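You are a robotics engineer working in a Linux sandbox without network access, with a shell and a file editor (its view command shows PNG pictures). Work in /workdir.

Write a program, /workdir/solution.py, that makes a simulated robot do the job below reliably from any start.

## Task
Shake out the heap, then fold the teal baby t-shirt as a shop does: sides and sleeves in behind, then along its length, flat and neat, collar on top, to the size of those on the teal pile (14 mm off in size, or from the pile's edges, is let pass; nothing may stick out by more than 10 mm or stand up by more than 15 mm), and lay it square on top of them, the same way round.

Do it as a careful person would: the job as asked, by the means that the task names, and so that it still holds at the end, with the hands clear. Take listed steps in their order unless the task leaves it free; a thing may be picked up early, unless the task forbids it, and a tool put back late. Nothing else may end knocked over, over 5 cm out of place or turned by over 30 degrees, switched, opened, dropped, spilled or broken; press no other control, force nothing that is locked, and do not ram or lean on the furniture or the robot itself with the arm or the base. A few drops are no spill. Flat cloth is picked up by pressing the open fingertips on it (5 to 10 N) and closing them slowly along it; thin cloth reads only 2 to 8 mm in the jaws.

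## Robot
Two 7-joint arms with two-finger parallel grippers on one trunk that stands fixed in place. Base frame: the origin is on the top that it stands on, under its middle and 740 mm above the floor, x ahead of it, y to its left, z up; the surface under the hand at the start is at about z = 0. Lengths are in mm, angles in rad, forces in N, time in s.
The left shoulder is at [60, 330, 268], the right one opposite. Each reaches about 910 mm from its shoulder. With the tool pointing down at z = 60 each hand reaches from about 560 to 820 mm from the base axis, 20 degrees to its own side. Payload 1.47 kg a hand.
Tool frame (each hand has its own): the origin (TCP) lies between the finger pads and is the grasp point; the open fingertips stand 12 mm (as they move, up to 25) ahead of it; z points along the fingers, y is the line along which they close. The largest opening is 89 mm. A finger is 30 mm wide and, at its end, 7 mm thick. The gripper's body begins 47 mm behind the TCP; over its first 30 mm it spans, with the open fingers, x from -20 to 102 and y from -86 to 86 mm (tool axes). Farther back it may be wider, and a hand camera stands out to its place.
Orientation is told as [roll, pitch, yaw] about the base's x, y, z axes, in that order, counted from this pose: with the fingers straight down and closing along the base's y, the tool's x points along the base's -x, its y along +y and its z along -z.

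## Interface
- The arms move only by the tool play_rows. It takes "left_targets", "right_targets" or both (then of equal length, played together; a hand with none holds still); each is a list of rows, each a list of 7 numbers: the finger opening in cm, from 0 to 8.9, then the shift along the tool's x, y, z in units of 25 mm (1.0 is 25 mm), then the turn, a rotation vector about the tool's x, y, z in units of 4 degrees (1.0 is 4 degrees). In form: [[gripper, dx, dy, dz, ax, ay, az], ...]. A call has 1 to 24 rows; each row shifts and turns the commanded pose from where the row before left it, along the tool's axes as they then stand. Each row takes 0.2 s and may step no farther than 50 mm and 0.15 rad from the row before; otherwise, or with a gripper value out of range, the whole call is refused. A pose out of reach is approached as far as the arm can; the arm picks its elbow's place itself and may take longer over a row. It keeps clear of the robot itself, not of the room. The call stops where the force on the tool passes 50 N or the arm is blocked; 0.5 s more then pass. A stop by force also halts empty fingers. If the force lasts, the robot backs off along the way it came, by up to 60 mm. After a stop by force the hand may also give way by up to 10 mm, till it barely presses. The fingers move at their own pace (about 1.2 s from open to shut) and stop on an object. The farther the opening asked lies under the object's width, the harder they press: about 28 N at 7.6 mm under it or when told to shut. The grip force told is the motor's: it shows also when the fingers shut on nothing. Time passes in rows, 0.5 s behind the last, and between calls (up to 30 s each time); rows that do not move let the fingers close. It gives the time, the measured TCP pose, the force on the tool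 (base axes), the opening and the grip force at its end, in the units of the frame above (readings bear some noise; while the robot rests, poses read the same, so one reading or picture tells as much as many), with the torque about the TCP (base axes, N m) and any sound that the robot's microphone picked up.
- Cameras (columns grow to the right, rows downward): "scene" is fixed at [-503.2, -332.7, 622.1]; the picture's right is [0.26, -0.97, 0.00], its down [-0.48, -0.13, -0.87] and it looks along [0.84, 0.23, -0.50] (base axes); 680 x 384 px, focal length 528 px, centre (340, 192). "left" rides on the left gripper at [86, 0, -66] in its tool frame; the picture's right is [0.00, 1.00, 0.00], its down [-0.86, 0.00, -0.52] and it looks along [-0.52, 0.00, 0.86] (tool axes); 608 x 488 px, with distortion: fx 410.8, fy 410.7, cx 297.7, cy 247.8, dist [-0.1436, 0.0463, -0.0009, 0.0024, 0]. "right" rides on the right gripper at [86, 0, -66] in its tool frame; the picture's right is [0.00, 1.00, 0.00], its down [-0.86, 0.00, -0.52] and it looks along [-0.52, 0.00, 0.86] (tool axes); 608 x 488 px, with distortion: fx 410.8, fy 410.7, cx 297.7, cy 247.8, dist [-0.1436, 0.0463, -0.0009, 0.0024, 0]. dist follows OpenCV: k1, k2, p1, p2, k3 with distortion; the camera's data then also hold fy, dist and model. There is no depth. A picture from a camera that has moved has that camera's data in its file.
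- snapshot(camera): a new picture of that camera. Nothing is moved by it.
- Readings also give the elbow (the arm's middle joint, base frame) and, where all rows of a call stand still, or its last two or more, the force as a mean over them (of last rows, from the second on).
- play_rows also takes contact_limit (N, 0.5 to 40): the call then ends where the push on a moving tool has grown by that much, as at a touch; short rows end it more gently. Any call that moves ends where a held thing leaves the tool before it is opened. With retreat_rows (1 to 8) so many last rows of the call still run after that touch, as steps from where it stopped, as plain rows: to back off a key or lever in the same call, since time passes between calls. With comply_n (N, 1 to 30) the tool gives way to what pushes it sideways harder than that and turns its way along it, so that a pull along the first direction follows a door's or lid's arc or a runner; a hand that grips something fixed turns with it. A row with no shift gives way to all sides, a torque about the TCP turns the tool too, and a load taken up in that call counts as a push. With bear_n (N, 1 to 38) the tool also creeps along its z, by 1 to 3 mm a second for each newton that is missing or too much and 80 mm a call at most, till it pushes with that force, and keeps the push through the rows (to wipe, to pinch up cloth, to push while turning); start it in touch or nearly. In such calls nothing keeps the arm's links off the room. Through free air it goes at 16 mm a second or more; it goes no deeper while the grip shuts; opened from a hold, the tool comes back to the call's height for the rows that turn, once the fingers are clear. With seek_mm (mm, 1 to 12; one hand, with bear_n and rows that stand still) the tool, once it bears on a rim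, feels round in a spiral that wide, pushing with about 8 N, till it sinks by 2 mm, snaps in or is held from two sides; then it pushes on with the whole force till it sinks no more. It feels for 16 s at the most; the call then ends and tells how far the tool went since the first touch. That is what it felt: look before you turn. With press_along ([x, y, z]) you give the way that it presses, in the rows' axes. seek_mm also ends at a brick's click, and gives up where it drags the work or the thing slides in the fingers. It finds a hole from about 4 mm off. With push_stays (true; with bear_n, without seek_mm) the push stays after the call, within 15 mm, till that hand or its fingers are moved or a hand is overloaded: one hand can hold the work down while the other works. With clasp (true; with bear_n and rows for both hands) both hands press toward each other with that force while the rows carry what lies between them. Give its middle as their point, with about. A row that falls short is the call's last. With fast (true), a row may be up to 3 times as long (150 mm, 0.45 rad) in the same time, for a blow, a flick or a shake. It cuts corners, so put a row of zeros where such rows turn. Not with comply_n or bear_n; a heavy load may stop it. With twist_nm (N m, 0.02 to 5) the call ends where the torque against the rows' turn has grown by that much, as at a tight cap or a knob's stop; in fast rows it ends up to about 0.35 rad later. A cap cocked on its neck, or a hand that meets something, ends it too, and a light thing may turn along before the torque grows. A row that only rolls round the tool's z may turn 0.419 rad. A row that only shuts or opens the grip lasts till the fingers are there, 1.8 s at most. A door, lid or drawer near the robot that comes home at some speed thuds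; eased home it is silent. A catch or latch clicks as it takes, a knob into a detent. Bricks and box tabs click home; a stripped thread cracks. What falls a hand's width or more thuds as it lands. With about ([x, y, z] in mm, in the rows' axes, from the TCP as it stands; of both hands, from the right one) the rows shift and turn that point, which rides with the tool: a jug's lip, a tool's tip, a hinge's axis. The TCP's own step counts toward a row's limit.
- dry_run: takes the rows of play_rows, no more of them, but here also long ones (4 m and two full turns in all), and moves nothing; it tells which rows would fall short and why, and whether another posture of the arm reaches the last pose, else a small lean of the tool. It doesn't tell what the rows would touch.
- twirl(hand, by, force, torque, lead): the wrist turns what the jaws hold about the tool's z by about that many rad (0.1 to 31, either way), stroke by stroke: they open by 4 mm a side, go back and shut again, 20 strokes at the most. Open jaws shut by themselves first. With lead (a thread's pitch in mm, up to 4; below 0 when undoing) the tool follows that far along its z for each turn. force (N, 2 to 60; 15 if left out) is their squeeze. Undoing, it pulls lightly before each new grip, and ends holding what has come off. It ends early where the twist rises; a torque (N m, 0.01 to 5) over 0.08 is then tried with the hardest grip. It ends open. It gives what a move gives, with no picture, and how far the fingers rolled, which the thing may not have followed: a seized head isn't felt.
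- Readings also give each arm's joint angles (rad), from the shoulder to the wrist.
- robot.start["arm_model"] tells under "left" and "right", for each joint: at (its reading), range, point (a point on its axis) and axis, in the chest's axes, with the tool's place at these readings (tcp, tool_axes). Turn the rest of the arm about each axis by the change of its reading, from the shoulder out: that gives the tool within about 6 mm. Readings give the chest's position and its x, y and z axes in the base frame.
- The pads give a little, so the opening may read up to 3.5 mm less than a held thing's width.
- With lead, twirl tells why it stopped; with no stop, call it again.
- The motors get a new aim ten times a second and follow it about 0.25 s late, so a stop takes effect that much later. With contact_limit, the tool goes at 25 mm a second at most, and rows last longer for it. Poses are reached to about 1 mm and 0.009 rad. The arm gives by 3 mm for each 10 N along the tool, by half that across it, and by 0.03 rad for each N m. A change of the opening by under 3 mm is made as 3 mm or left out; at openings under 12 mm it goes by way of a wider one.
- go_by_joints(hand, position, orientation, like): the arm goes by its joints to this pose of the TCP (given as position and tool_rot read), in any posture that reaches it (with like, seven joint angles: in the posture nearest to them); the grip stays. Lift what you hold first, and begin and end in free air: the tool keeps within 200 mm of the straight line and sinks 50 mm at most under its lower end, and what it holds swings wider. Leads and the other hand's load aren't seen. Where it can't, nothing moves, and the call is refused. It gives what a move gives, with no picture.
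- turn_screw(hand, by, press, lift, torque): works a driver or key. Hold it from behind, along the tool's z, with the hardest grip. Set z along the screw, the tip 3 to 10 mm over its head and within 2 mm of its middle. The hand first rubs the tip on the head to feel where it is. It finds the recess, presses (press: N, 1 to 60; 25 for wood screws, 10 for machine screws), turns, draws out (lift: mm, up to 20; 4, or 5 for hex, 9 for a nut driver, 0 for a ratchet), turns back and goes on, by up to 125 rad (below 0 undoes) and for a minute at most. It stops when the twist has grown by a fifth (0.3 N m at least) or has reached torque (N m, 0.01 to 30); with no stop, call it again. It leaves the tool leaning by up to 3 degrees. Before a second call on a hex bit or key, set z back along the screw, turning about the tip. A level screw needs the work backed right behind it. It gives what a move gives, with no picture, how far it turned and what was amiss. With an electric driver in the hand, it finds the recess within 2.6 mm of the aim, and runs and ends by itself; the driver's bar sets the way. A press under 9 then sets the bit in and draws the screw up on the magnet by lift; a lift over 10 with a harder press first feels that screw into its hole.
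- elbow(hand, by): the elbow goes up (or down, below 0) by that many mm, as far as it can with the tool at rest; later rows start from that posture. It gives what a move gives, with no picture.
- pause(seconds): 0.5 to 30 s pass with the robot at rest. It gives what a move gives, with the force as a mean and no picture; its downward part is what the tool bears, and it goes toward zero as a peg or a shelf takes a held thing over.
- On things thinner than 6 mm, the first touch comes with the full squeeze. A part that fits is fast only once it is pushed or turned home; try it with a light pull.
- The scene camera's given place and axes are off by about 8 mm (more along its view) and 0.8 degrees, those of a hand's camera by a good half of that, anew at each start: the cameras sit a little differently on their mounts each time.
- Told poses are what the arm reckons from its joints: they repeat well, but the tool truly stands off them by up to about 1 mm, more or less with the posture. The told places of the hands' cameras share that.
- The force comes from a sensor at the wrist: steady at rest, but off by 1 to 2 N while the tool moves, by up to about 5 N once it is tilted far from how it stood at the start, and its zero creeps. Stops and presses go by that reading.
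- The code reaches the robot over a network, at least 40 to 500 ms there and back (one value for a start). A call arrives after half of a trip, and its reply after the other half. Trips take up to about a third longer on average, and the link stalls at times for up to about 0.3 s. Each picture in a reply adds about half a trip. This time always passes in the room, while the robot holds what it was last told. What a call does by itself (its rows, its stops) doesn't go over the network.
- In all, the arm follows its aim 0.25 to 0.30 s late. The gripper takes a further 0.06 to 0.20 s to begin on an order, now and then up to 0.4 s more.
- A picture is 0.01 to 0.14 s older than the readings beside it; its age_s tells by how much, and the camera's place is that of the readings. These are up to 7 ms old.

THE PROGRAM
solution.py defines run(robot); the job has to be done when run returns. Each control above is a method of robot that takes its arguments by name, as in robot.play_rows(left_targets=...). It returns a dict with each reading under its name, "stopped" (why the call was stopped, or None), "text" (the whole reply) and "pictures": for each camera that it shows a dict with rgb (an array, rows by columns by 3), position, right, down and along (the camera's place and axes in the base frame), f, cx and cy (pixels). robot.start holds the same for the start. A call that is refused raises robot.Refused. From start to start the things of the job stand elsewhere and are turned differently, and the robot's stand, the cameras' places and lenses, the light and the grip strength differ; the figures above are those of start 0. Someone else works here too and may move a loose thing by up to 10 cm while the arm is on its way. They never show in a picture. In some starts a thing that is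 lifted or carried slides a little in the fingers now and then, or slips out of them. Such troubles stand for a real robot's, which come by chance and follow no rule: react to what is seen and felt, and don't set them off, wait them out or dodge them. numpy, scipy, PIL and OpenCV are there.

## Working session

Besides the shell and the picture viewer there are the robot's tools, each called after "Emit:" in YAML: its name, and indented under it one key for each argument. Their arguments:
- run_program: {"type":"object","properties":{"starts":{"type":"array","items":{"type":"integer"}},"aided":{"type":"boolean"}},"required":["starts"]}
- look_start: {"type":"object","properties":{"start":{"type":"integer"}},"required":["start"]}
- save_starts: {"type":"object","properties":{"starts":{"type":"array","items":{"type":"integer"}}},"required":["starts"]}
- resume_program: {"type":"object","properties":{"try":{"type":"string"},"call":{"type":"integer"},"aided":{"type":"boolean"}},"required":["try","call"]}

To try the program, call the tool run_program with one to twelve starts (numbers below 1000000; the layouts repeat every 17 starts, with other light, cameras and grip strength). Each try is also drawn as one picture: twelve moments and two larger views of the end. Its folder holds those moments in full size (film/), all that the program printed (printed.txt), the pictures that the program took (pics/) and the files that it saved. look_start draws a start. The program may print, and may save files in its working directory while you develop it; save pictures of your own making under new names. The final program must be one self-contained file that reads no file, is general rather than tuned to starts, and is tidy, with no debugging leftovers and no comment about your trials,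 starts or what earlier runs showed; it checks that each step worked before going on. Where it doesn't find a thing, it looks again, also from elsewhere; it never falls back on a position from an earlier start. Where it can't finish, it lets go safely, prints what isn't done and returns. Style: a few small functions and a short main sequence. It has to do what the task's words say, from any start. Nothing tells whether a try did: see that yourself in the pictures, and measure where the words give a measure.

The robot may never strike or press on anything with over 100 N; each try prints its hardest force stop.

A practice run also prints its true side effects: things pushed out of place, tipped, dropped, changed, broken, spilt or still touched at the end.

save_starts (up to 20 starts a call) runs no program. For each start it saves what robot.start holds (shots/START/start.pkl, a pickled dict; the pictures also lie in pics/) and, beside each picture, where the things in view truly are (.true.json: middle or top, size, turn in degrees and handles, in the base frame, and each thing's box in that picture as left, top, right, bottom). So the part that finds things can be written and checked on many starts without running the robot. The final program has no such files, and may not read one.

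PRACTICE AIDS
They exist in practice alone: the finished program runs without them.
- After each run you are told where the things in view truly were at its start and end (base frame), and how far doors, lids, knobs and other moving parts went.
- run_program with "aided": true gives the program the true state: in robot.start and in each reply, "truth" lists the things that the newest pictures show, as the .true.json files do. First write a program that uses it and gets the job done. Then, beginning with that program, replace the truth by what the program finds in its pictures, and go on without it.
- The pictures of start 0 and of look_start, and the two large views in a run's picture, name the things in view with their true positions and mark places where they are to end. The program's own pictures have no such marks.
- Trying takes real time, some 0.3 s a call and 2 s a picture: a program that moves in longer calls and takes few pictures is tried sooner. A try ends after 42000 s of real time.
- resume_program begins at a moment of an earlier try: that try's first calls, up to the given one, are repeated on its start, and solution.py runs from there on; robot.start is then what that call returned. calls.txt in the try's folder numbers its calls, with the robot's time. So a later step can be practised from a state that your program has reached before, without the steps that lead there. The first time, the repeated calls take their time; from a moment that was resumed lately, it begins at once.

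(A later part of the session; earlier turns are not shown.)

```bash
cd /workdir/dev; cat p1_motion.py
```

```text
from itertools import permutations, product

import cv2
import numpy as np
from scipy.ndimage import distance_transform_edt, gaussian_filter1d, map_coordinates, maximum_filter1d
from scipy.optimize import least_squares
from scipy.spatial.transform import Rotation

# Lengths are in mm and angles in degrees. A hand's pose is [x, y, z, yaw, lean x, lean y, opening]: the point
# between its fingertips, the heading that its camera looks toward, and the way that its wrist leans.
HANDS = ("left", "right")
SIDE = {"left": 1, "right": -1}
BASE = {"left": np.array([60.0, 330.0]), "right": np.array([60.0, -330.0])}
CAMERA = np.array([86.0, 0.0, -66.0])
OPEN = 89.0
PARKS = {hand: np.array([260, 460 * SIDE[hand], 328, 180, 0, 0, OPEN]) for hand in HANDS}
# Spheres (x, y, z, radius) that cover a hand, in its tool frame; the last two move out with the fingers.
HAND_SHAPE = np.array([[0, 0, 0, 20], [0, 0, -75, 55], [88, 0, -68, 28], [-15, 0, -125, 48], [0, 0, -180, 45],
                       [0, 20, -62, 24], [0, -20, -62, 24]])
# The robot's mast and arm bases as upright cylinders (x, y, radius, height).
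POSTS = np.array([[0, 0, 25, 600], [0, 0, 50, 70], [48, 0, 32, 105], [60, 330, 60, 330], [60, -330, 60, 330]])

# The flat shirt's outline as (distance from the hem, distance from the middle line).
HALF_PATTERN = np.array([[0, 126], [188, 129], [182, 168], [245, 205], [298, 114], [320, 65], [336, 45]])
PATTERN = np.vstack([HALF_PATTERN, [[324, 0]], HALF_PATTERN[::-1] * [1, -1]]).astype(float)
HEM, LENGTH, PRINT_TO_COLLAR = 252.0, 336.0, 139.0
# The dark lines on one half of the collar as (distance from the neck, distance from the middle line).
COLLAR_SEAMS = ([[39, 37], [22, 50], [2, 56], [34, 112]], [[15, 0], [11, 36], [-1, 40]])


class Setback(Exception):
    """A step did not work as planned."""


# ---------------------------------------------------------------- geometry

def norm(v):
    return np.linalg.norm(v, axis=-1)


def unit(v):
    return np.asarray(v, float) / max(norm(v), 1e-9)


def heading(v):
    return np.degrees(np.arctan2(v[1], v[0]))


def direction(angle):
    return np.array([np.cos(np.radians(angle)), np.sin(np.radians(angle))])


def across(v):
    return np.array([-v[1], v[0]])


def wrap(angle, period=360):
    return (angle + period / 2) % period - period / 2


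def pose(at, z, yaw, opening=0.0, lean=(0, 0)):
    return np.array([at[0], at[1], z, yaw, *lean, opening], float)


def moved(p, by=(0, 0), dz=0.0, opening=None):
    return np.r_[p[:3] + [*by, dz], p[3:6], p[6] if opening is None else opening]


def turning(*angles):
    return cv2.Rodrigues(np.radians(angles))[0]


def attitude(p):
    return turning(-p[5], p[4], 0) @ turning(0, 0, p[3])


def tool_axes(p):
    return attitude(p) * [-1, 1, -1]


def on_tool(p, points=(0, 0, 0)):
    """Where points of the tool frame are at a pose. The fingertips stand farther ahead as they close."""
    tips = np.sqrt(52.3 ** 2 - (p[6] / 2 - 10) ** 2) - 26.9
    return p[:3] + np.subtract(points, [0, 0, tips]) @ tool_axes(p).T


def spheres(p):
    return on_tool(p, HAND_SHAPE[:, :3] * [1, 1 + p[6] / 40, 1])


def easy_yaw(hand, at):
    """The yaw at which the wrist is in the middle of its range."""
    return 180 + heading(np.asarray(at)[:2] - BASE[hand])


def wrist_yaw(hand, at, yaw):
    return easy_yaw(hand, at) + wrap(yaw - easy_yaw(hand, at))


def view_pose(at, height, yaw, tilt=20.0):
    """The pose that puts the hand's camera at this height over a point."""
    p = pose(at, height, yaw, OPEN, tilt * direction(yaw))
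    p[:3] += p[:3] - on_tool(p, CAMERA)
    return p


def arc(hand, start, goal, count):
    """Poses on the way from one to another that bends round the arm's base."""
    ends = np.array([start[:2], goal[:2]]) - BASE[hand]
    way = np.linspace(start, goal, count + 1)
    way[:, :2] = BASE[hand] + (np.linspace(*norm(ends), count + 1) * direction(np.linspace(*heading(ends.T), count + 1))).T
    return way[1:]


def arm_joints(hand, p):
    """Where the shoulder, the elbow and the wrist are at a pose."""
    shoulder = np.array([*BASE[hand], 268])
    way = on_tool(p, [0, 0, -247]) - shoulder
    outward = unit(way * [1, 1, 0])
    way -= 76 * outward
    rise = np.arctan2(way[2], way @ outward) + np.arccos(np.clip((298 ** 2 + way @ way - 351 ** 2) / (596 * norm(way)), -1, 1))
    return shoulder, shoulder + 298 * (np.cos(rise) * outward + [0, 0, np.sin(rise)]), shoulder + way


def reach_margin(hand, p):
    """By how many mm, or degrees of the wrist, a pose lies inside the arm's range."""
    shoulder, elbow, wrist = arm_joints(hand, p)
    span = norm(wrist - shoulder)
    mast = min(norm(np.linspace(BASE[hand], p[:2], 25)).min() - 75, norm(elbow[:2]) - 85)
    other = (norm(spheres(p)[:, :2] - BASE[hand] * [1, -1]) - HAND_SHAPE[:, 3]).min() - 150
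    return min(span - 135, 640 - span, mast, other, 2 * (171 - abs(p[3] - easy_yaw(hand, p))))


def within_reach(hand, p):
    """The pose, leaned with its fingertips level if it lies too near the arm's base."""
    if reach_margin(hand, p) > 8:
        return p
    leaned = [p + [0, 0, 0.17 * abs(tilt), 0, *(tilt * direction(p[3])), 0] for tilt in (0, 4, -4, 8, -8)]
    return max(leaned, key=lambda q: min(reach_margin(hand, q), 8))


def post_margin(p, posts=POSTS):
    centres = spheres(p)[:, None]
    beside = norm(centres[..., :2] - posts[:, :2]) - posts[:, 2]
    above = np.maximum(centres[..., 2] - posts[:, 3], 0)
    return (np.hypot(np.maximum(beside, 0), above) - HAND_SHAPE[:, 3:]).min()


def arm_margin(p, hand, other):
    """The gap between a hand and the upper arm and forearm of the other hand."""
    shoulder, elbow, wrist = arm_joints(hand, other)
    links = np.vstack([np.linspace(shoulder, elbow, 8), np.linspace(elbow, wrist, 10)])
    return (norm(spheres(p)[:, None] - links) - HAND_SHAPE[:, 3:] - np.repeat([130, 85], [8, 10])).min()


def pair_margin(left, right):
    """The gap between the two hands, between each and the other arm, or between the two arms seen from above."""
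    hands = norm(spheres(left)[:, None] - spheres(right)) - HAND_SHAPE[:, 3] - HAND_SHAPE[:, 3:]
    arms = [np.linspace(BASE[hand], p[:2], 25) for hand, p in zip(HANDS, (left, right))]
    return min(hands.min(), norm(arms[0][:, None] - arms[1]).min() - 90, arm_margin(left, "right", right), arm_margin(right, "left", left))


# ---------------------------------------------------------------- motion

class Arms:
    """Moves both hands through waypoints and keeps track of their commanded poses."""

    def __init__(self, robot):
        self.robot, self.reading, self.at = robot, robot.start, {}
        for hand in HANDS:
            where, opening = self.reading[hand + "_position"], self.opening(hand)
            self.at[hand] = pose(where, 0, easy_yaw(hand, where), opening * (opening > 15))
            self.sync(hand)

    def opening(self, hand):
        return self.reading[hand + "_gripper_width"]

    def sync(self, hand):
        """Take the measured pose as the commanded one."""
        at, turn = self.at[hand], Rotation.from_euler("xyz", self.reading[hand + "_tool_rot"]).as_matrix()
        at[4:6] = unit(turn[:2, 2]) * np.degrees(np.arcsin(norm(turn[:2, 2])))
        at[3] += heading(attitude(at).T @ turn[:, 0])
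        at[:3] += self.reading[hand + "_position"] - on_tool(at)

    def rows(self, hand, poses):
        rows = []
        for p in poses:
            axes = tool_axes(self.at[hand])
            shift = (on_tool(p) - on_tool(self.at[hand])) @ axes / 25
            turn = Rotation.from_matrix(axes.T @ tool_axes(p)).as_rotvec(degrees=True) / 4
            rows.append([float(v) for v in (np.clip(p[6] / 10, 0, 8.9), *shift, *turn)])
            self.at[hand] = p.copy()
        return rows

    def move(self, paths, step=45.0, **options):
        """Play the hands' waypoints together, in rows of at most `step` mm."""
        paths = {h: [self.at[h], *np.atleast_2d(np.array(p, float))] for h, p in paths.items()}
        count = max(len(p) for p in paths.values())
        paths = {h: np.array(p + [p[-1]] * (count - len(p))) for h, p in paths.items()}
        turn = 20.0 if step > 49 else 7.0
        times = []
        for i in range(count - 1):
            shift = max(norm(on_tool(p[i + 1]) - on_tool(p[i])) for p in paths.values())
            angle = max(norm(p[i + 1, 3:6] - p[i, 3:6]) for p in paths.values())
            n = max(1, int(np.ceil(max(shift / step, angle / turn))))
            times += list(i + np.arange(1, n + 1) / n)
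        if step > 49:
            options["fast"] = True
        for first in range(0, len(times), 24):
            rows = {h + "_targets": self.rows(h, np.array([np.interp(times[first:first + 24], range(count), c)
                                                           for c in p.T]).T) for h, p in paths.items()}
            self.reading = self.robot.play_rows(**rows, **options)
            if not self.arrived(paths, "contact_limit" in options):
                break

    def arrived(self, hands, may_touch):
        stopped = self.reading["stopped"]
        for hand in hands:
            miss = norm(self.reading[hand + "_position"] - on_tool(self.at[hand]))
            if stopped or miss > 4 + 0.4 * norm(self.reading[hand + "_ft_force"]):
                self.sync(hand)
                if not stopped and miss > 15:
                    stopped = f"the {hand} hand fell short by {miss:.0f} mm"
        if stopped and not (may_touch and "as was asked" in stopped):
            raise Setback(stopped)
        return not stopped

    def swing(self, hand, goal):
        """Go by the joints, so that the elbow ends above the line from the arm's base to its hand."""
        goal, easy = moved(goal, opening=self.at[hand][6]), easy_yaw(hand, goal)
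        like = np.radians([SIDE[hand] * (180 - easy), 0, 0, 115, 0, 80, SIDE[hand] * (goal[3] - easy)])
        try:
            self.reading = self.robot.go_by_joints(hand=hand, position=on_tool(goal).tolist(), like=like.tolist(),
                                                   orientation=Rotation.from_matrix(attitude(goal)).as_euler("xyz").tolist())
        except self.robot.Refused:
            return self.move({hand: arc(hand, self.at[hand], goal, 12)})
        self.at[hand] = goal
        self.arrived([hand], False)
```

```bash
cd /workdir/dev; cat p2_vision.py
```

```text
# ---------------------------------------------------------------- seeing

def project(picture, points):
    """Pixel places of points in the base frame."""
    rays = (points - np.float32(picture["position"])) @ np.float32(camera_axes(picture))
    x, y = rays[..., 0] / rays[..., 2], rays[..., 1] / rays[..., 2]
    k1, k2, p1, p2, _ = np.float32(picture["dist"])
    r2 = x * x + y * y
    scale = np.where((rays[..., 2] > 1) & (r2 < 1.5), 1 + k1 * r2 + k2 * r2 * r2, 1e3)
    u = picture["cx"] + picture["f"] * (x * scale + 2 * p1 * x * y + p2 * (r2 + 2 * x * x))
    v = picture["cy"] + picture["fy"] * (y * scale + 2 * p2 * x * y + p1 * (r2 + 2 * y * y))
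    return u.astype(np.float32), v.astype(np.float32)


def camera_axes(picture):
    return np.array([picture[name] for name in ("right", "down", "along")]).T


def remounted(picture, error):
    """The picture with its camera shifted and turned by `error`, given in the camera's axes."""
    axes = camera_axes(picture)
    right, down, along = (axes @ Rotation.from_rotvec(error[3:], degrees=True).as_matrix()).T
    return dict(picture, position=picture["position"] + axes @ error[:3], right=right, down=down, along=along)


class TopView:
    """A picture redrawn on the level z, one pixel to the mm: pixel = (x, y) - origin."""

    def __init__(self, picture, centre, z=2.0, half=(330, 330)):
        self.picture, self.origin, self.level = picture, np.round(centre[:2]) - half, z
        axes = [np.float32(first + np.arange(2 * h)) for first, h in zip(self.origin, half)]
        u, v = project(picture, np.concatenate(np.meshgrid(*axes, np.float32(z)), axis=2))
        rgb = np.ascontiguousarray(picture["rgb"])
        self.rgb = cv2.remap(rgb, u, v, cv2.INTER_LINEAR)
        fingers = cv2.blur(rgb.max(2), (5, 5)) < 55
        fingers[:rgb.shape[0] * 2 // 3] = False
        clear = ~grow(opened(fingers, 5), 6)
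        self.seen = grow(cv2.remap(clear.astype(np.uint8), u, v, cv2.INTER_NEAREST), -2)
        smooth = cv2.GaussianBlur(self.rgb.astype(np.float32), (0, 0), 1.2)
        self.light = smooth.mean(2)
        red, green, blue = np.moveaxis(smooth / (3 * self.light[..., None] + 15), 2, 0)
        self.yellowness = (red + green) / 2 - blue
        wood = self.seen & (self.yellowness > 0.07)
        self.greenness = green - red - (np.median((green - red)[wood]) if wood.any() else -0.07)
        self.tint = self.yellowness - (np.median(self.yellowness[wood]) if wood.any() else 0.12)
        self.teal = self.seen & (self.greenness > 0.095)

    def grain(self, scale=6):
        """Local contrast, free of shading."""
        level = np.log(self.light + 10)
        return level - cv2.GaussianBlur(level, (0, 0), scale)

    def bare_table(self):
        rough = cv2.blur(np.abs(self.grain()), (13, 13)) > 0.05
        return opened(self.seen & (self.greenness < 0.04) & (self.yellowness > 0.04) & ~rough, 8)

    def raised(self, mask, z):
        """Where the lines of sight onto a mask pass through the level z."""
        *foot, height = self.picture["position"] - [*self.origin, 0]
        shrink = cv2.getRotationMatrix2D(tuple(foot), 0, 1 - z / height)
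        return cv2.warpAffine(mask.astype(np.uint8), shrink, mask.shape[::-1]) > 0


def grow(mask, by):
    """Widen a mask by some mm, or shrink it if `by` is negative."""
    disc = cv2.getStructuringElement(cv2.MORPH_ELLIPSE, (2 * abs(by) + 1,) * 2)
    return (cv2.dilate if by > 0 else cv2.erode)(mask.astype(np.uint8), disc) > 0


def opened(mask, by):
    return grow(grow(mask, -by), by)


def outlines(mask, least=6000):
    found = cv2.findContours(mask.astype(np.uint8), cv2.RETR_EXTERNAL, cv2.CHAIN_APPROX_NONE)[0]
    return sorted((c[:, 0] for c in found if cv2.contourArea(c) > least), key=cv2.contourArea, reverse=True)


def filled(polygon, shape):
    return cv2.fillPoly(np.zeros(shape, np.uint8), [np.round(polygon).astype(np.int32)], 1) > 0


def depth_map(mask):
    """How far each pixel lies outside a mask (negative: inside)."""
    return distance_transform_edt(~mask) - distance_transform_edt(mask)


def sample(image, places):
    x, y = np.moveaxis(np.round(places).astype(int), -1, 0)
    return image[np.clip(y, 0, image.shape[0] - 1), np.clip(x, 0, image.shape[1] - 1)]


def mount_error(pictures, centre):
    """Find how a hand's camera sits on its mount, so that the table agrees in all its pictures."""
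    error = np.zeros(6)
    for _ in range(2):
        views = [TopView(remounted(p, error), centre, 0) for p in pictures]
        layers = [(v.grain(), grow(v.bare_table(), -26)) for v in views]
        pairs = [(a, b, matches(*layers[a], *layers[b])) for a in range(len(views)) for b in range(a)]
        pairs = [(views[a].picture, views[b].picture, m + np.tile(views[0].origin, 2)) for a, b, m in pairs if len(m)]

        def misfit(change):
            gaps = [landing(a, m[:, :2], change) - landing(b, m[:, 2:], change) for a, b, m in pairs]
            return np.concatenate([g.ravel() for g in gaps] + [(error + change) / np.repeat([4, 0.5], 3)])

        error = error + least_squares(misfit, np.zeros(6), loss="cauchy").x
    return error


def matches(first, first_ok, second, second_ok, size=24, reach=22):
    """Places (x1, y1, x2, y2) at which the same patch of wood shows in two top views."""
    found, edge = [], size + reach
    for y, x in np.argwhere((first_ok & second_ok)[edge:-edge:20, edge:-edge:20]) * 20 + edge:
        score = cv2.matchTemplate(second[y - edge:y + edge, x - edge:x + edge],
                                  first[y - size:y + size, x - size:x + size], cv2.TM_CCOEFF_NORMED)
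        _, best, _, (dx, dy) = cv2.minMaxLoc(score)
        if best > 0.45:
            found.append([x, y, x + dx - reach, y + dy - reach])
    return np.array(found, float)


def landing(picture, places, change):
    """Where the rays through these places on the table land once the camera is remounted."""
    moved = remounted(picture, change)
    rays = (np.c_[places, np.zeros(len(places))] - picture["position"]) @ camera_axes(picture) @ camera_axes(moved).T
    return (moved["position"] - rays * moved["position"][2] / rays[:, 2:])[:, :2]


class Cloth:
    """The silhouette of one piece of teal cloth in a top view."""

    def __init__(self, view, contour):
        hull = filled(cv2.convexHull(contour)[:, 0], view.seen.shape)
        printed = opened(hull & view.seen & ~view.teal & (np.abs(view.tint) > 0.055), 2)
        contour = outlines(grow(grow(filled(contour, hull.shape) | printed, 2), -2), 0)[0]
        self.view, self.mask = view, filled(contour, hull.shape)
        self.whole = not (grow(self.mask, 3) & ~view.seen).any()
        self.area = self.mask.sum()
        self.points = np.argwhere(self.mask)[::7, ::-1] + view.origin
        self.centre = self.points.mean(0)
        self.yellow = np.argwhere(self.mask & (view.tint > 0.045))[:, ::-1] + view.origin
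        self.face_up = len(self.yellow) > 150
        loop = contour[::1 if cv2.contourArea(contour, True) > 0 else -1] + view.origin
        run = np.cumsum(norm(loop - np.roll(loop, 1, 0)))
        self.outline = np.array([np.interp(np.arange(0, run[-1], 2.0), run, c) for c in loop.T]).T
        self.stitched = self.stitching() > 0.03

    def corners(self, arm=15):
        """Convex corners as (place on the outline, inward direction, turn), the sharpest first."""
        before = self.outline - np.roll(self.outline, arm, 0)
        after = np.roll(self.outline, -arm, 0) - self.outline
        turn = wrap(heading(after.T) - heading(before.T))
        peak = (turn == maximum_filter1d(turn, 2 * arm - 5, mode="wrap")) & (turn > 35)
        order = sorted(np.flatnonzero(peak), key=lambda i: -turn[i])
        return [(i, unit(unit(after[i]) - unit(before[i])), turn[i]) for i in order]

    def stitching(self):
        """For each place on the outline, how clearly a stitched line runs a finger's width inside it."""
        smooth = gaussian_filter1d(self.outline, 5, axis=0, mode="wrap")
        ahead = np.roll(smooth, -5, 0) - np.roll(smooth, 5, 0)
        inward = (across(ahead.T) / norm(ahead)).T
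        places = smooth[:, None] + inward[:, None] * np.arange(4, 29)[:, None] - self.view.origin
        shade = gaussian_filter1d(map_coordinates(self.view.grain(), places.T[::-1], order=1), 6, mode="wrap")
        return (np.minimum(shade[:-10], shade[10:]) - shade[5:-5]).max(0)

    def hem(self):
        """The axes at the middle of a straight, stitched edge of the hem's length, if there is one."""
        for (a, *_), (b, *_) in permutations(self.corners(), 2):
            stitched, edge = np.roll(self.stitched, -a)[:(b - a) % len(self.outline)], self.outline[b] - self.outline[a]
            if HEM - 40 < norm(edge) <= 2 * len(stitched) < min(HEM + 25, 1.1 * norm(edge)) and stitched.mean() > 0.7:
                return Frame(self.outline[a] + edge / 2, across(edge))

    def farthest_tips(self, apart=0):
        """The two points that lie farthest from each other, among those that are at least `apart` in x."""
        gaps = self.outline[:, None] - self.outline
        return self.outline[list(divmod((norm(gaps) * (np.abs(gaps[..., 0]) >= apart)).argmax(), len(gaps)))]

    def nearest(self, places):
        """The points of the outline that lie nearest to some places."""
        return self.outline[norm(self.outline - np.array(places)[:, None]).argmin(1)]


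class Relief:
    """The height of the surface round a point: the level at which two pictures, taken apart in y, agree."""

    def __init__(self, pictures, centre, floor):
        self.pictures, self.origin = pictures, np.round(centre) - 130
        levels, scores = floor + np.arange(-9, 63, 1.5), []
        for z in levels:
            views = [TopView(p, centre, z, (130, 130)) for p in pictures]
            first, second = (np.gradient(view.grain(3), axis=0) * grow(view.seen, -8) for view in views)
            both, *own = (cv2.GaussianBlur(a, (0, 0), 4) for a in (first * second, first ** 2, second ** 2))
            scores.append(both / np.sqrt(own[0] * own[1] + 1e-12))
        self.height, self.sure = levels[np.argmax(scores, 0)], opened(np.max(scores, 0) > 0.6, 5)

    def within(self, frame, size):
        """The measured points (x, y, z) inside a rectangle."""
        points = np.c_[np.argwhere(self.sure)[:, ::-1] + self.origin, self.height[self.sure]]
        points = points[(np.abs(frame.local(points[:, :2])) < np.divide(size, 2)).all(1)]
        if len(points) < 500:
            raise Setback("the pile's height cannot be seen")
        return points


class Frame:
    """A shirt's own axes: `along` runs from the hem to the collar."""

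    def __init__(self, origin, along):
        self.origin, self.along, self.side = np.array(origin, float), unit(along), across(unit(along))

    def place(self, local):
        return self.origin + np.array(local, float) @ [self.along, self.side]

    def local(self, place):
        return (place - self.origin) @ np.transpose([self.along, self.side])


def fit_pattern(cloth, guess, length=LENGTH, folded=0):
    """Fit the shirt's outline up to some length, without its sleeves and a folded side, to a silhouette.
    Gives the axes at the middle of the hem, and how far the outline is off."""
    depth = depth_map(cloth.mask)
    rim = np.concatenate([np.linspace(a, b, int(norm(b - a) / 6), False)
                          for a, b in zip(PATTERN, np.roll(PATTERN, -1, 0))])
    rim = rim[(rim[:, 0] <= length) & (np.abs(rim[:, 1]) < 131) & (folded * rim[:, 1] < 55)]

    def gaps(fit):
        places = Frame(fit[:2], direction(fit[2])).place(rim) - cloth.view.origin
        return map_coordinates(depth, places.T[::-1], order=1, mode="nearest")

    fit = least_squares(gaps, [*guess.origin, heading(guess.along)], loss="soft_l1", f_scale=3).x
    return Frame(fit[:2], direction(fit[2])), np.percentile(np.abs(gaps(fit)), 92)


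def fit_body(cloth):
    """Fit the part below the armpits, with the hem toward the robot."""
    return fit_pattern(cloth, Frame([np.percentile(cloth.points[:, 0], 2), cloth.centre[1]], [1, 0]), 170)


def box(cloth, along):
    """The axes at the middle of the rectangle that a folded shirt fills, and its length and width."""
    angle = cv2.minAreaRect(cloth.outline.astype(np.float32))[2]
    frame = Frame(cloth.centre, direction(heading(along) + wrap(angle - heading(along), 90)))
    stations = np.linspace(-45, 45, 7)
    slope = np.polyfit(stations, [np.mean(edges(cloth, frame, at)) for at in stations], 1)[0]
    frame = Frame(cloth.centre, frame.along + slope * frame.side)
    local = frame.local(cloth.outline)
    low, high = np.median([edges(cloth, frame, at) for at in stations], axis=0)
    first, last = np.percentile(local[:, 0], [3, 99])
    return Frame(frame.place([(first + last) / 2, (low + high) / 2]), frame.along), np.array([last - first, high - low])


def edges(cloth, frame, at):
    """Where the cloth ends on either side, at this distance along the frame."""
    local = frame.local(cloth.outline)
    sides = local[np.abs(local[:, 0] - at) < 5, 1]
    if not len(sides):
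        raise Setback("the shirt is not where it should be")
    return sides.min(), sides.max()


def print_direction(cloth):
    """From the bee's body to its wings, which is the way to the collar."""
    view = cloth.view
    wings = grow(cloth.mask, -8) & ~view.teal & (view.tint < -0.07) & (view.light > np.median(view.light[cloth.mask]))
    wings = np.argwhere(opened(wings, 3))[:, ::-1] + view.origin
    if not cloth.face_up or len(wings) < 50:
        raise Setback("the print is not to be seen")
    return unit(wings.mean(0) - cloth.yellow.mean(0))


def patch(view, frame, along, side, layer=None):
    """The grain, or another layer, of a top view between two distances along a frame and to both its sides."""
    matrix = np.c_[frame.along, frame.side, frame.place([along[0], -side]) - view.origin]
    return cv2.warpAffine(view.grain() if layer is None else layer, matrix, (round(along[1] - along[0]), 2 * side),
                          flags=cv2.WARP_INVERSE_MAP | cv2.INTER_LINEAR)


def recognise(face, view, guess, reach=110):
    """The axes at the middle of the patch `face` where it shows in a top view, and how well it matches."""
    best, found, grain, (side, along) = 0, guess, view.grain(), np.array(face.shape) // 2 + reach
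    for turn in np.arange(-30, 31):
        frame = Frame(guess.origin, direction(heading(guess.along) + turn))
        scores = cv2.matchTemplate(patch(view, frame, (-along, along), side, grain), face, cv2.TM_CCOEFF_NORMED)
        _, score, _, at = cv2.minMaxLoc(scores)
        if score > best:
            best, found = score, Frame(frame.place(np.subtract(at, reach)), frame.along)
    return found, best


def far_end(cloth, frame, side, width):
    """How far the cloth reaches along a frame, in a band beside its middle line."""
    local = frame.local(cloth.outline)
    return np.median(np.sort(local[np.abs(local[:, 1] - side) < width / 2, 0])[-int(0.45 * width):])


def flopped_collar(cloth, body):
    """The axes at the neck, if the shoulders have flopped onto the shirt so that the collar's seams show on it."""
    seams = [np.multiply(line, [1, side]) + [10, 100] for line in COLLAR_SEAMS for side in (1, -1)]
    face = -cv2.GaussianBlur(cv2.polylines(np.zeros((200, 80), np.float32), seams, False, 1.0, 2), (0, 0), 2)
    length = far_end(cloth, body, 0, 100)
    found, likeness = recognise(face, cloth.view, Frame(body.place([2 * length - 300, 0]), body.along), 50)
    return Frame(found.place([-30, 0]), found.along) if length < 275 and likeness > 0.28 else None


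def lies_flat(cloth, body):
    """Whether the shirt shows its whole outline and no ridges."""
    ridges = cv2.GaussianBlur(patch(cloth.view, body, (30, 250), 90, cloth.view.grain(10)), (0, 0), 2)
    return (fit_pattern(cloth, body)[1] < 12 and far_end(cloth, body, 0, 100) > LENGTH - 6
            and np.percentile(np.abs(ridges), 99) < 0.065)
```

```bash
cd /workdir/dev; cat p3_cell.py
```

```text
# ---------------------------------------------------------------- the robot at its table

def far(start, goal):
    return norm((goal - start)[[0, 1, 3, 4, 5]]) > 95


def raised(poses, heights):
    return {hand: moved(poses[hand], dz=max(0, z - poses[hand][2])) for hand, z in zip(HANDS, heights)}


class Cell(Arms):
    """The arms with their cameras and what they know of the table."""

    MAP_CENTRE, MAP_HALF = np.array([260.0, -100.0]), (380, 720)

    def __init__(self, robot):
        super().__init__(robot)
        self.mount = {hand: np.zeros(6) for hand in HANDS}
        self.map_origin = self.MAP_CENTRE - self.MAP_HALF
        self.table = self.room = self.spot = self.shirt_at = self.pile_at = self.pile_top = None

    def picture(self, hand):
        return remounted(self.robot.snapshot(camera=hand)["pictures"][hand], self.mount[hand])

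    def travel(self, goals):
        """Go to these poses by the safest route through free air; a hand without one keeps out of the way."""
        goals = {**PARKS, **goals}
        routes = [] if any(far(self.at[hand], goals[hand]) for hand in HANDS) else [[goals]]
        for heights, (first, _) in product(((245, 245), (245, 415), (415, 245)), permutations(HANDS)):
            up, aside, over = (raised(poses, heights) for poses in (self.at, PARKS, goals))
            routes += [[up, {**up, first: over[first]}, over, goals],
                       [up, {**up, first: aside[first]}, {**over, first: aside[first]}, over, goals]]
        for stage in min(routes, key=self.risk):
            for hand in HANDS:
                if far(self.at[hand], stage[hand]):
                    self.swing(hand, stage[hand])
            if max(np.abs(stage[hand] - self.at[hand])[:7 if stage is goals else 6].max() for hand in HANDS) > 0.5:
                self.move(stage, step=80)

    def risk(self, route):
        risk = 0
        for start, goal in zip([self.at] + route, route):
            length = max(norm(goal[hand][:6] - start[hand][:6]) for hand in HANDS)
            if length > 1:
                plan = {hand: arc(hand, start[hand], goal[hand], 12) for hand in HANDS if norm(goal[hand] - start[hand]) > 1}
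                margins = self.margins(plan, start, 20)
                risk += np.sum(np.minimum(np.subtract(margins, 15), 0) ** 2) + length + 100
        return risk

    def margins(self, plan, resting, berth=0):
        """The room that the hands have along their tracks: to things, to the ends of their reach, to each other."""
        room = [min(reach_margin(hand, p), self.clearance(p)) for hand in plan for p in plan[hand]]
        count = len(room) // len(plan)
        pairs = zip(*(plan.get(hand, [resting[hand]] * count) for hand in HANDS))
        return room + [pair_margin(*pair) - berth for pair in pairs]

    def pieces(self, picture, near, z):
        """The pieces of cloth on the table that a picture shows, the nearest to a point first."""
        view = TopView(picture, near, z, (330, 400))
        pieces = [Cloth(view, c) for c in outlines(grow(grow(view.teal, 2), -2))]
        return sorted((c for c in pieces if sample(self.table, c.centre - self.map_origin)),
                      key=lambda c: norm(c.centre - near))

    def look(self, at, height, tilt=20.0):
        """A picture from above a point."""
        hand = "left" if at[1] > -100 else "right"
        poses = [view_pose(np.clip(at, [190, -750], [400, 450]), height, 180 + turn * SIDE[hand], tilt) for turn in (0, -30, -60, -90)]
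        self.travel({hand: max(poses, key=lambda p: min(reach_margin(hand, p), self.clearance(p), 15))})
        self.robot.pause(seconds=0.5)
        return self.picture(hand)

    def find(self, near, z, height, not_at=np.inf):
        """The piece of cloth nearest to a point; it is looked for from several places."""
        for attempt in range(5):
            picture = self.look(near + 70 * (attempt > 1) * direction(120 * attempt), min(height + 60 * attempt, 560))
            for cloth in [c for c in self.pieces(picture, near, z) if norm(c.centre - not_at) > 25][:1]:
                near = cloth.centre
                if cloth.whole or attempt == 4:
                    return cloth
        raise Setback("the cloth is not to be seen")

    def find_shirt(self, z=2.0, height=520):
        cloth = self.find(self.shirt_at, z, height, self.pile_at)
        self.shirt_at = cloth.centre
        return cloth

    def relief(self, at, floor):
        """Two pictures from side by side, and the height of everything round a point."""
        return Relief([self.look(at + [25, aside], floor + 315, 24) for aside in (45, -45)], at, floor)

    def posts(self):
        return np.vstack([POSTS, [*self.pile_at, 115, 50]])

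    def clearance(self, p):
        """The gap between a hand and what stands on the table, which is taken to lean away upward."""
        if self.room is None:
            return post_margin(p)
        fingers = Frame(p[:2], direction(p[3])).place(list(product((-15, 15), (-p[6] / 2 - 7, p[6] / 2 + 7))))
        centres = np.vstack([spheres(p), np.c_[fingers, [p[2]] * 4]])
        room = sample(self.room, centres[:, :2] - self.map_origin) - np.r_[HAND_SHAPE[:, 3], [3] * 4]
        return min(post_margin(p, self.posts()), (room + 0.33 * centres[:, 2] + 3 * np.maximum(centres[:, 2] - 320, 0)).min())

    def assign(self, *choices, need=-8):
        """Give each track of the best choice the hand, and the way round, that leave the most room."""
        plans = []
        for rank, tracks in enumerate(choices):
            for hands, turns in product(permutations(HANDS, len(tracks)), product((0, 180), repeat=len(tracks))):
                plan = {hand: np.array(track) for hand, track in zip(hands, tracks)}
                for (hand, track), turn in zip(plan.items(), turns):
                    middle = track.mean(0)
                    track[:, 3] += wrist_yaw(hand, middle, middle[3] + turn) - middle[3]
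                    track[:] = [within_reach(hand, p) for p in track]
                margins = self.margins(plan, PARKS)
                stretch = sum(norm(track[0, :2] - BASE[hand]) for hand, track in plan.items())
                plans.append((min(margins), np.minimum(margins, 40).mean() - 0.005 * sum(turns) - 0.01 * stretch - 2 * rank, plan))
        least, _, plan = max(plans, key=lambda p: 3 * min(p[0], 10) + p[1])
        self.least, self.best = least, plan
        return plan if least > need else None

    def pinch(self, plan, least=1.1):
        """Set the open fingertips on the cloth at each track's first pose, and close them on the way to its second.
        A hand whose jaws read less than `least` tries again, lower."""
        self.travel({hand: moved(track[0], dz=105) for hand, track in plan.items()})
        closing = ((0, 6), (0, 6), (0, 0), (0, 0), (0.2, 0), (0.4, 0), (0.6, 0), (1, 0))
        unsure = plan
        for lower in (0, 1.2, 2.4):
            self.move({hand: [moved(track[0] + share * (track[1] - track[0]), dz=dz - lower) for share, dz in closing]
                       for hand, track in unsure.items()}, step=12)
            unsure = {hand: track for hand, track in plan.items() if self.opening(hand) < least}
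            if not unsure:
                break
        self.check_hold(plan)

    def check_hold(self, hands):
        if any(self.opening(hand) < 1.1 for hand in hands):
            raise Setback("there is no cloth in the jaws")

    def carry(self, plan, first=2, last=None, step=45.0):
        self.move({hand: track[first:last] for hand, track in plan.items()}, step)
        self.check_hold(plan)

    def press(self, hand, p, force):
        """Bring the fingertips down from a pose above the cloth until they press on it."""
        self.travel({hand: moved(p, dz=50)})
        self.move({hand: p}, step=12)
        self.move({hand: moved(p, dz=-44)}, step=4, contact_limit=force)

    def release(self, hands, way):
        """Open, and in rising brush the held edge out along `way`, as far as there is room."""
        paths = {}
        for hand in hands:
            at = moved(self.at[hand], opening=24)
            brush = way * np.clip(1 + self.clearance(moved(at, way, 10)) / norm(way), 0, 1)
            paths[hand] = [moved(at, share * brush, dz) for share, dz in ((0, 0), (0, 0), (0.6, 2), (1, 25), (1, 110))]
        self.move(paths)

    def let_go(self):
        """Open the jaws, and rise clear of the table."""
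        at = {hand: moved(p, opening=max(p[6], 30)) for hand, p in self.at.items()}
        self.move({hand: [p, p, p, moved(p, dz=max(0, 130 - p[2]))] for hand, p in at.items()})


def overview(cell):
    """Look the table over and calibrate the cameras. Gives, for each picture, maps of what shows as bare table,
    as teal and as anything else, and of where nothing stands as high as a basket."""
    stations = [([280, 100], [280, -520], 520, 180), ([280, 210], [280, -330], 420, 95),
                ([430, 120], [430, -300], 480, 265), ([280, 330], [280, -150], 520, 180)]
    pictures, maps = {hand: [] for hand in HANDS}, []
    for *places, height, yaw in stations:
        cell.travel({hand: view_pose(at, height, yaw) for hand, at in zip(HANDS, places)})
        for hand in HANDS:
            pictures[hand].append(cell.robot.snapshot(camera=hand)["pictures"][hand])
    for hand, y in zip(HANDS, (150, -350)):
        cell.mount[hand] = mount_error(pictures[hand], np.array([260, y]))
        for picture in pictures[hand]:
            view = TopView(remounted(picture, cell.mount[hand]), cell.MAP_CENTRE, 2, cell.MAP_HALF)
            bare = view.bare_table()
            maps.append([bare, view.teal, view.seen & ~view.teal, view.raised(bare | view.teal, 70)])
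    return [np.sum(layers, axis=0, dtype=np.uint8) for layers in zip(*maps)]


def survey(cell):
    """Find the shirt, the pile and room to work."""
    bare, teal, plain, low = overview(cell)
    cell.table = filled(cv2.convexHull(np.concatenate(outlines(bare > 0, 20000)))[:, 0], bare.shape)
    pieces = [c for c in outlines(opened((teal > 0) & (bare == 0), 6)) if cell.table[filled(c, bare.shape)].mean() > 0.7][:2]
    if len(pieces) < (2 if cell.pile_at is None else 1):
        raise Setback("the shirt and the pile are not both to be seen")
    hulls = [cv2.convexHull(c)[:, 0] for c in pieces]
    places = [c.mean(0) + cell.map_origin for c in pieces]
    log("pieces", [(p.round().tolist(), cv2.contourArea(h), round(cv2.contourArea(h) / np.prod(cv2.minAreaRect(h)[1]), 2), round(cv2.contourArea(c) / np.prod(cv2.minAreaRect(h)[1]), 2)) for p, h, c in zip(places, hulls, pieces)])
    if cell.pile_at is None:
        cell.pile_at = places[np.argmax([cv2.contourArea(hull) / np.prod(cv2.minAreaRect(hull)[1]) for hull in hulls])]
    cell.shirt_at, *others = sorted(places, key=lambda at: -norm(at - cell.pile_at))
    cell.pile_at = others[0] if others else cell.pile_at
    cloth = grow(np.any([filled(hull, bare.shape) for hull in hulls], axis=0), 12)
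    cell.room = -depth_map(grow(grow((2 * bare >= plain.clip(1)) & (low > 0) | cloth, 14), -14))
    cell.spot = work_spot(cell)


def work_spot(cell):
    """The middle of the best place to spread the shirt, with its length along x."""
    spots = np.array(list(product(range(200, 330, 2), range(-120, 140, 4))), float)
    shape = PATTERN - [LENGTH / 2, 0]
    rim = np.vstack([shape, -shape, [[-LENGTH / 2, 0], [LENGTH / 2, 0]]])
    places = spots[:, None] + rim
    posts = (norm(places[:, :, None] - cell.posts()[:, :2]) - cell.posts()[:, 2]).min(2)
    room = np.minimum(sample(cell.room, places - cell.map_origin), posts).min(1)
    return spots[np.argmax(np.minimum(room, 25) - 1.5 * np.abs(spots[:, 1]))]
```

```bash
cd /workdir/dev; cat p4_unfold.py
```

```text
# ---------------------------------------------------------------- shaking out

def grip(at, yaw, opening, slide, z=0.5):
    """The open and the shut pose of a pinch that slides a little as it closes."""
    return [pose(at, z, yaw, opening), pose(at + slide, z, yaw)]


def nip(at, way, opening, lean=0.0, z=0.5):
    """The open and the shut pose of a grip on an edge: one finger stands on `at`, the other comes along `way` to meet it.
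    With a lean, the one stays on the table while the other stands on a thick stack."""
    return [pose(at - way * width / 2, z + (width / 2 + 4) * np.sin(np.radians(lean)), heading(way) + 90, width, -lean * way)
            for width in (opening, 0)]


def shake(cell, hands):
    flicks = [(55, 30), (-55, 30)] * 2 + [(0, 70), (0, -50)] * 2 + [(0, 0)] * 3
    cell.move({hand: [moved(cell.at[hand], (dx, 0), dz) for dx, dz in flicks] for hand in hands}, step=145)


def lift_and_lay(cell, plan, shaken=True):
    """Each track holds the grip, three poses on the way up, and the way down onto the table."""
    if not plan:
        raise Setback("there is no room to lift the shirt")
    cell.pinch(plan)
    cell.carry(plan, last=5)
    if shaken:
        shake(cell, plan)
    cell.carry(plan, first=5)
    track = next(iter(plan.values()))
    cell.release(plan, 22 * unit(track[-1, :2] - track[-2, :2]))
    cell.shirt_at = cell.spot


def one_hand_plan(cell, grasp):
    """Hang the shirt from one grip and draw it out to the left: a tip of it then lies at its right end."""
    at, z, yaw = grasp[1][:2], grasp[1][2], grasp[1][3]
    start, end = cell.spot - [0, 165], cell.spot + [0, 185]
    lift = grasp + [pose(at, z + 75, yaw), pose(at + 45 * unit(cell.spot - at), 275 + 3 * z, yaw)]
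    choices = [[lift + [pose(over, z, turned) for over, z in ((cell.spot, 415), (start, 375), (start, 340), (end, 10))]]
               for turned in yaw + wrap(270 - yaw) + np.array([0, 180, -180])]
    return cell.assign(choices[0]) or cell.assign(*choices[1:])


def one_tip_plan(cell, cloth, skip, near=None):
    """Take the most promising tip that is within reach, or the one nearest to a point."""
    def promise(corner):
        at = cloth.outline[corner[0]]
        stitched = np.take(cloth.stitched, corner[0] + np.arange(-20, 21), mode="wrap").mean()
        return 100 * stitched + corner[2] / 2 + norm(at - cloth.centre) if near is None else -norm(at - near)

    tips = sorted(cloth.corners(), key=promise, reverse=True)
    for i, inward, _ in tips[skip % 3 * (near is None):] + tips:
        at = cloth.outline[i] + 16 * inward
        plan = one_hand_plan(cell, grip(at, heading(inward), 36, 8 * unit(cloth.centre - at)))
        if plan:
            return plan


def two_hand_plan(cell, places, slides, drop, span, start, end):
    """Tracks that lay out what hangs `drop` mm below two grips, along x between two distances from the work spot."""
    choices, middle = [], places.mean(0)
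    turn = wrap(90 - heading(places[1] - places[0]), 180)
    for inset, skew in product((0, 10, 20), (0, 15, 35, -35)):
        first, last = (cell.spot + [x - np.sign(x) * inset / 2, 0] for x in (start, end))
        top = cell.spot + 0.9 * (last - cell.spot)
        way = [(top, drop + 60), (cell.spot, drop + 100), (first, drop + 60), (first, drop + 22), (last, 6.5)]
        choices.append([])
        for place, slide in zip(places, slides):
            aside = span / 2 * direction(heading(place - middle) + turn)
            yaw = heading(middle - place) - skew * np.sign(aside[1])
            choices[-1].append(grip(place, yaw, 30, slide) + [pose(place + 0.7 * (top - middle), 0.67 * drop, yaw)]
                               + [pose(at + aside, z, yaw + turn) for at, z in way])
    return cell.assign(*choices)


def two_tips_plan(cell, cloth, tips):
    places = np.array([at + 13 * unit(cloth.points[norm(cloth.points - at) < 40].mean(0) - at) for at in tips])
    slides, span = [8 * unit(cloth.centre - at) for at in places], norm(places[1] - places[0])
    return two_hand_plan(cell, places, slides, 213.5, span, -172, 68) if span > 200 else None


def lay_by_hem(cell, cloth, frame):
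    """Lift the shirt by its hem and draw it toward the robot again."""
    places = cloth.nearest(frame.place([[-20, 146], [-20, -146]])) + 13 * np.outer([-1, 1], frame.side) + 3 * frame.along
    lift_and_lay(cell, two_hand_plan(cell, places, [15 * frame.along] * 2, 293.5, HEM - 26, 170, -150), shaken=False)


def far_end(cloth, frame, side, width):
    """How far the cloth reaches along a frame, in a band beside its middle line."""
    local = frame.local(cloth.outline)
    return np.median(np.sort(local[np.abs(local[:, 1] - side) < width / 2, 0])[-int(0.45 * width):])


def collar_on_top(cloth, frame):
    """Whether the shoulders have flopped onto the shirt, so that the collar's seams show on it."""
    length = far_end(cloth, frame, 0, 100)
    collar, plain = (cv2.GaussianBlur(patch(cloth.view, frame, (at - 25, at + 25), 25), (0, 0), 1).std() for at in (2 * length - 312, 80))
    return 222 < length < 256 and collar > 1.7 * plain


def turn_collar(cell, cloth, frame):
    """Turn back the shoulders, which have flopped onto the shirt; the fingers skim over the layers under them."""
    starts = {side: frame.place([2 * far_end(cloth, frame, side, 40) - 298, side]) for side in (77, -77)}
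    plan = cell.assign(*[[fold_track(start, frame.place([end, side]), 40, 7, arch=1.0, z=V["skim"][0], lean=V["skim"][1]) for side, start in starts.items()]
                         for end in range(313, 272, -8)])
    if not plan:
        raise Setback("there is no room to turn the collar back")
    fold_over(cell, plan, frame.along)


def open_further(cell, cloth, last, attempt):
    """Choose a step by what shows of the shirt and by the step before, take it, and give its name."""
    body, misfit = fit_body(cloth)
    hem = cloth.hem() if misfit >= 12 else None if cloth.face_up else body
    if hem is body and last != "collar" and collar_on_top(cloth, body):
        log("WAY collar")
        turn_collar(cell, cloth, body)
        return "collar"
    if hem and last != "hem":
        log("WAY hem")
        lay_by_hem(cell, cloth, hem)
        return "hem"
    if misfit >= 12 and last in ("one tip", "collar"):
        log("WAY tips")
        lift_and_lay(cell, two_tips_plan(cell, cloth, cloth.farthest_tips()))
        return "two tips"
    if misfit >= 12 and last == "two tips":
        log("WAY across")
        lift_and_lay(cell, two_tips_plan(cell, cloth, cloth.farthest_tips(apart=150)))
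        return "other diagonal"
    log("WAY tip")
    sleeve = body.place([250, -230 if cloth.face_up else 230]) if misfit < 12 else None
    lift_and_lay(cell, one_tip_plan(cell, cloth, attempt, sleeve))
    return "one tip"


def spread_face_down(cell):
    """Shake the shirt out until it lies flat with its print underneath and its hem toward the robot."""
    last = None
    for attempt in range(20):
        cloth = cell.find_shirt()
        body, body_misfit = fit_body(cloth)
        frame, misfit = fit_pattern(cloth, body)
        log("sleeves", np.abs(np.percentile(body.local(cloth.outline)[:, 1], [0, 100])).round(), round(body_misfit), round(misfit), "hem", body.origin.round(), round(heading(body.along)), "UP" * cloth.face_up)
        if last and not cloth.face_up and max(misfit, body_misfit) < 12 and far_end(cloth, body, 0, 100) > LENGTH - 6:
            return cloth, frame
        check_time(cell)
        try:
            last = open_further(cell, cloth, last, attempt)
        except Setback as e:
            log("  SETBACK", e)
            last = None
            cell.let_go()
    raise Setback("the shirt would not spread out flat")
```

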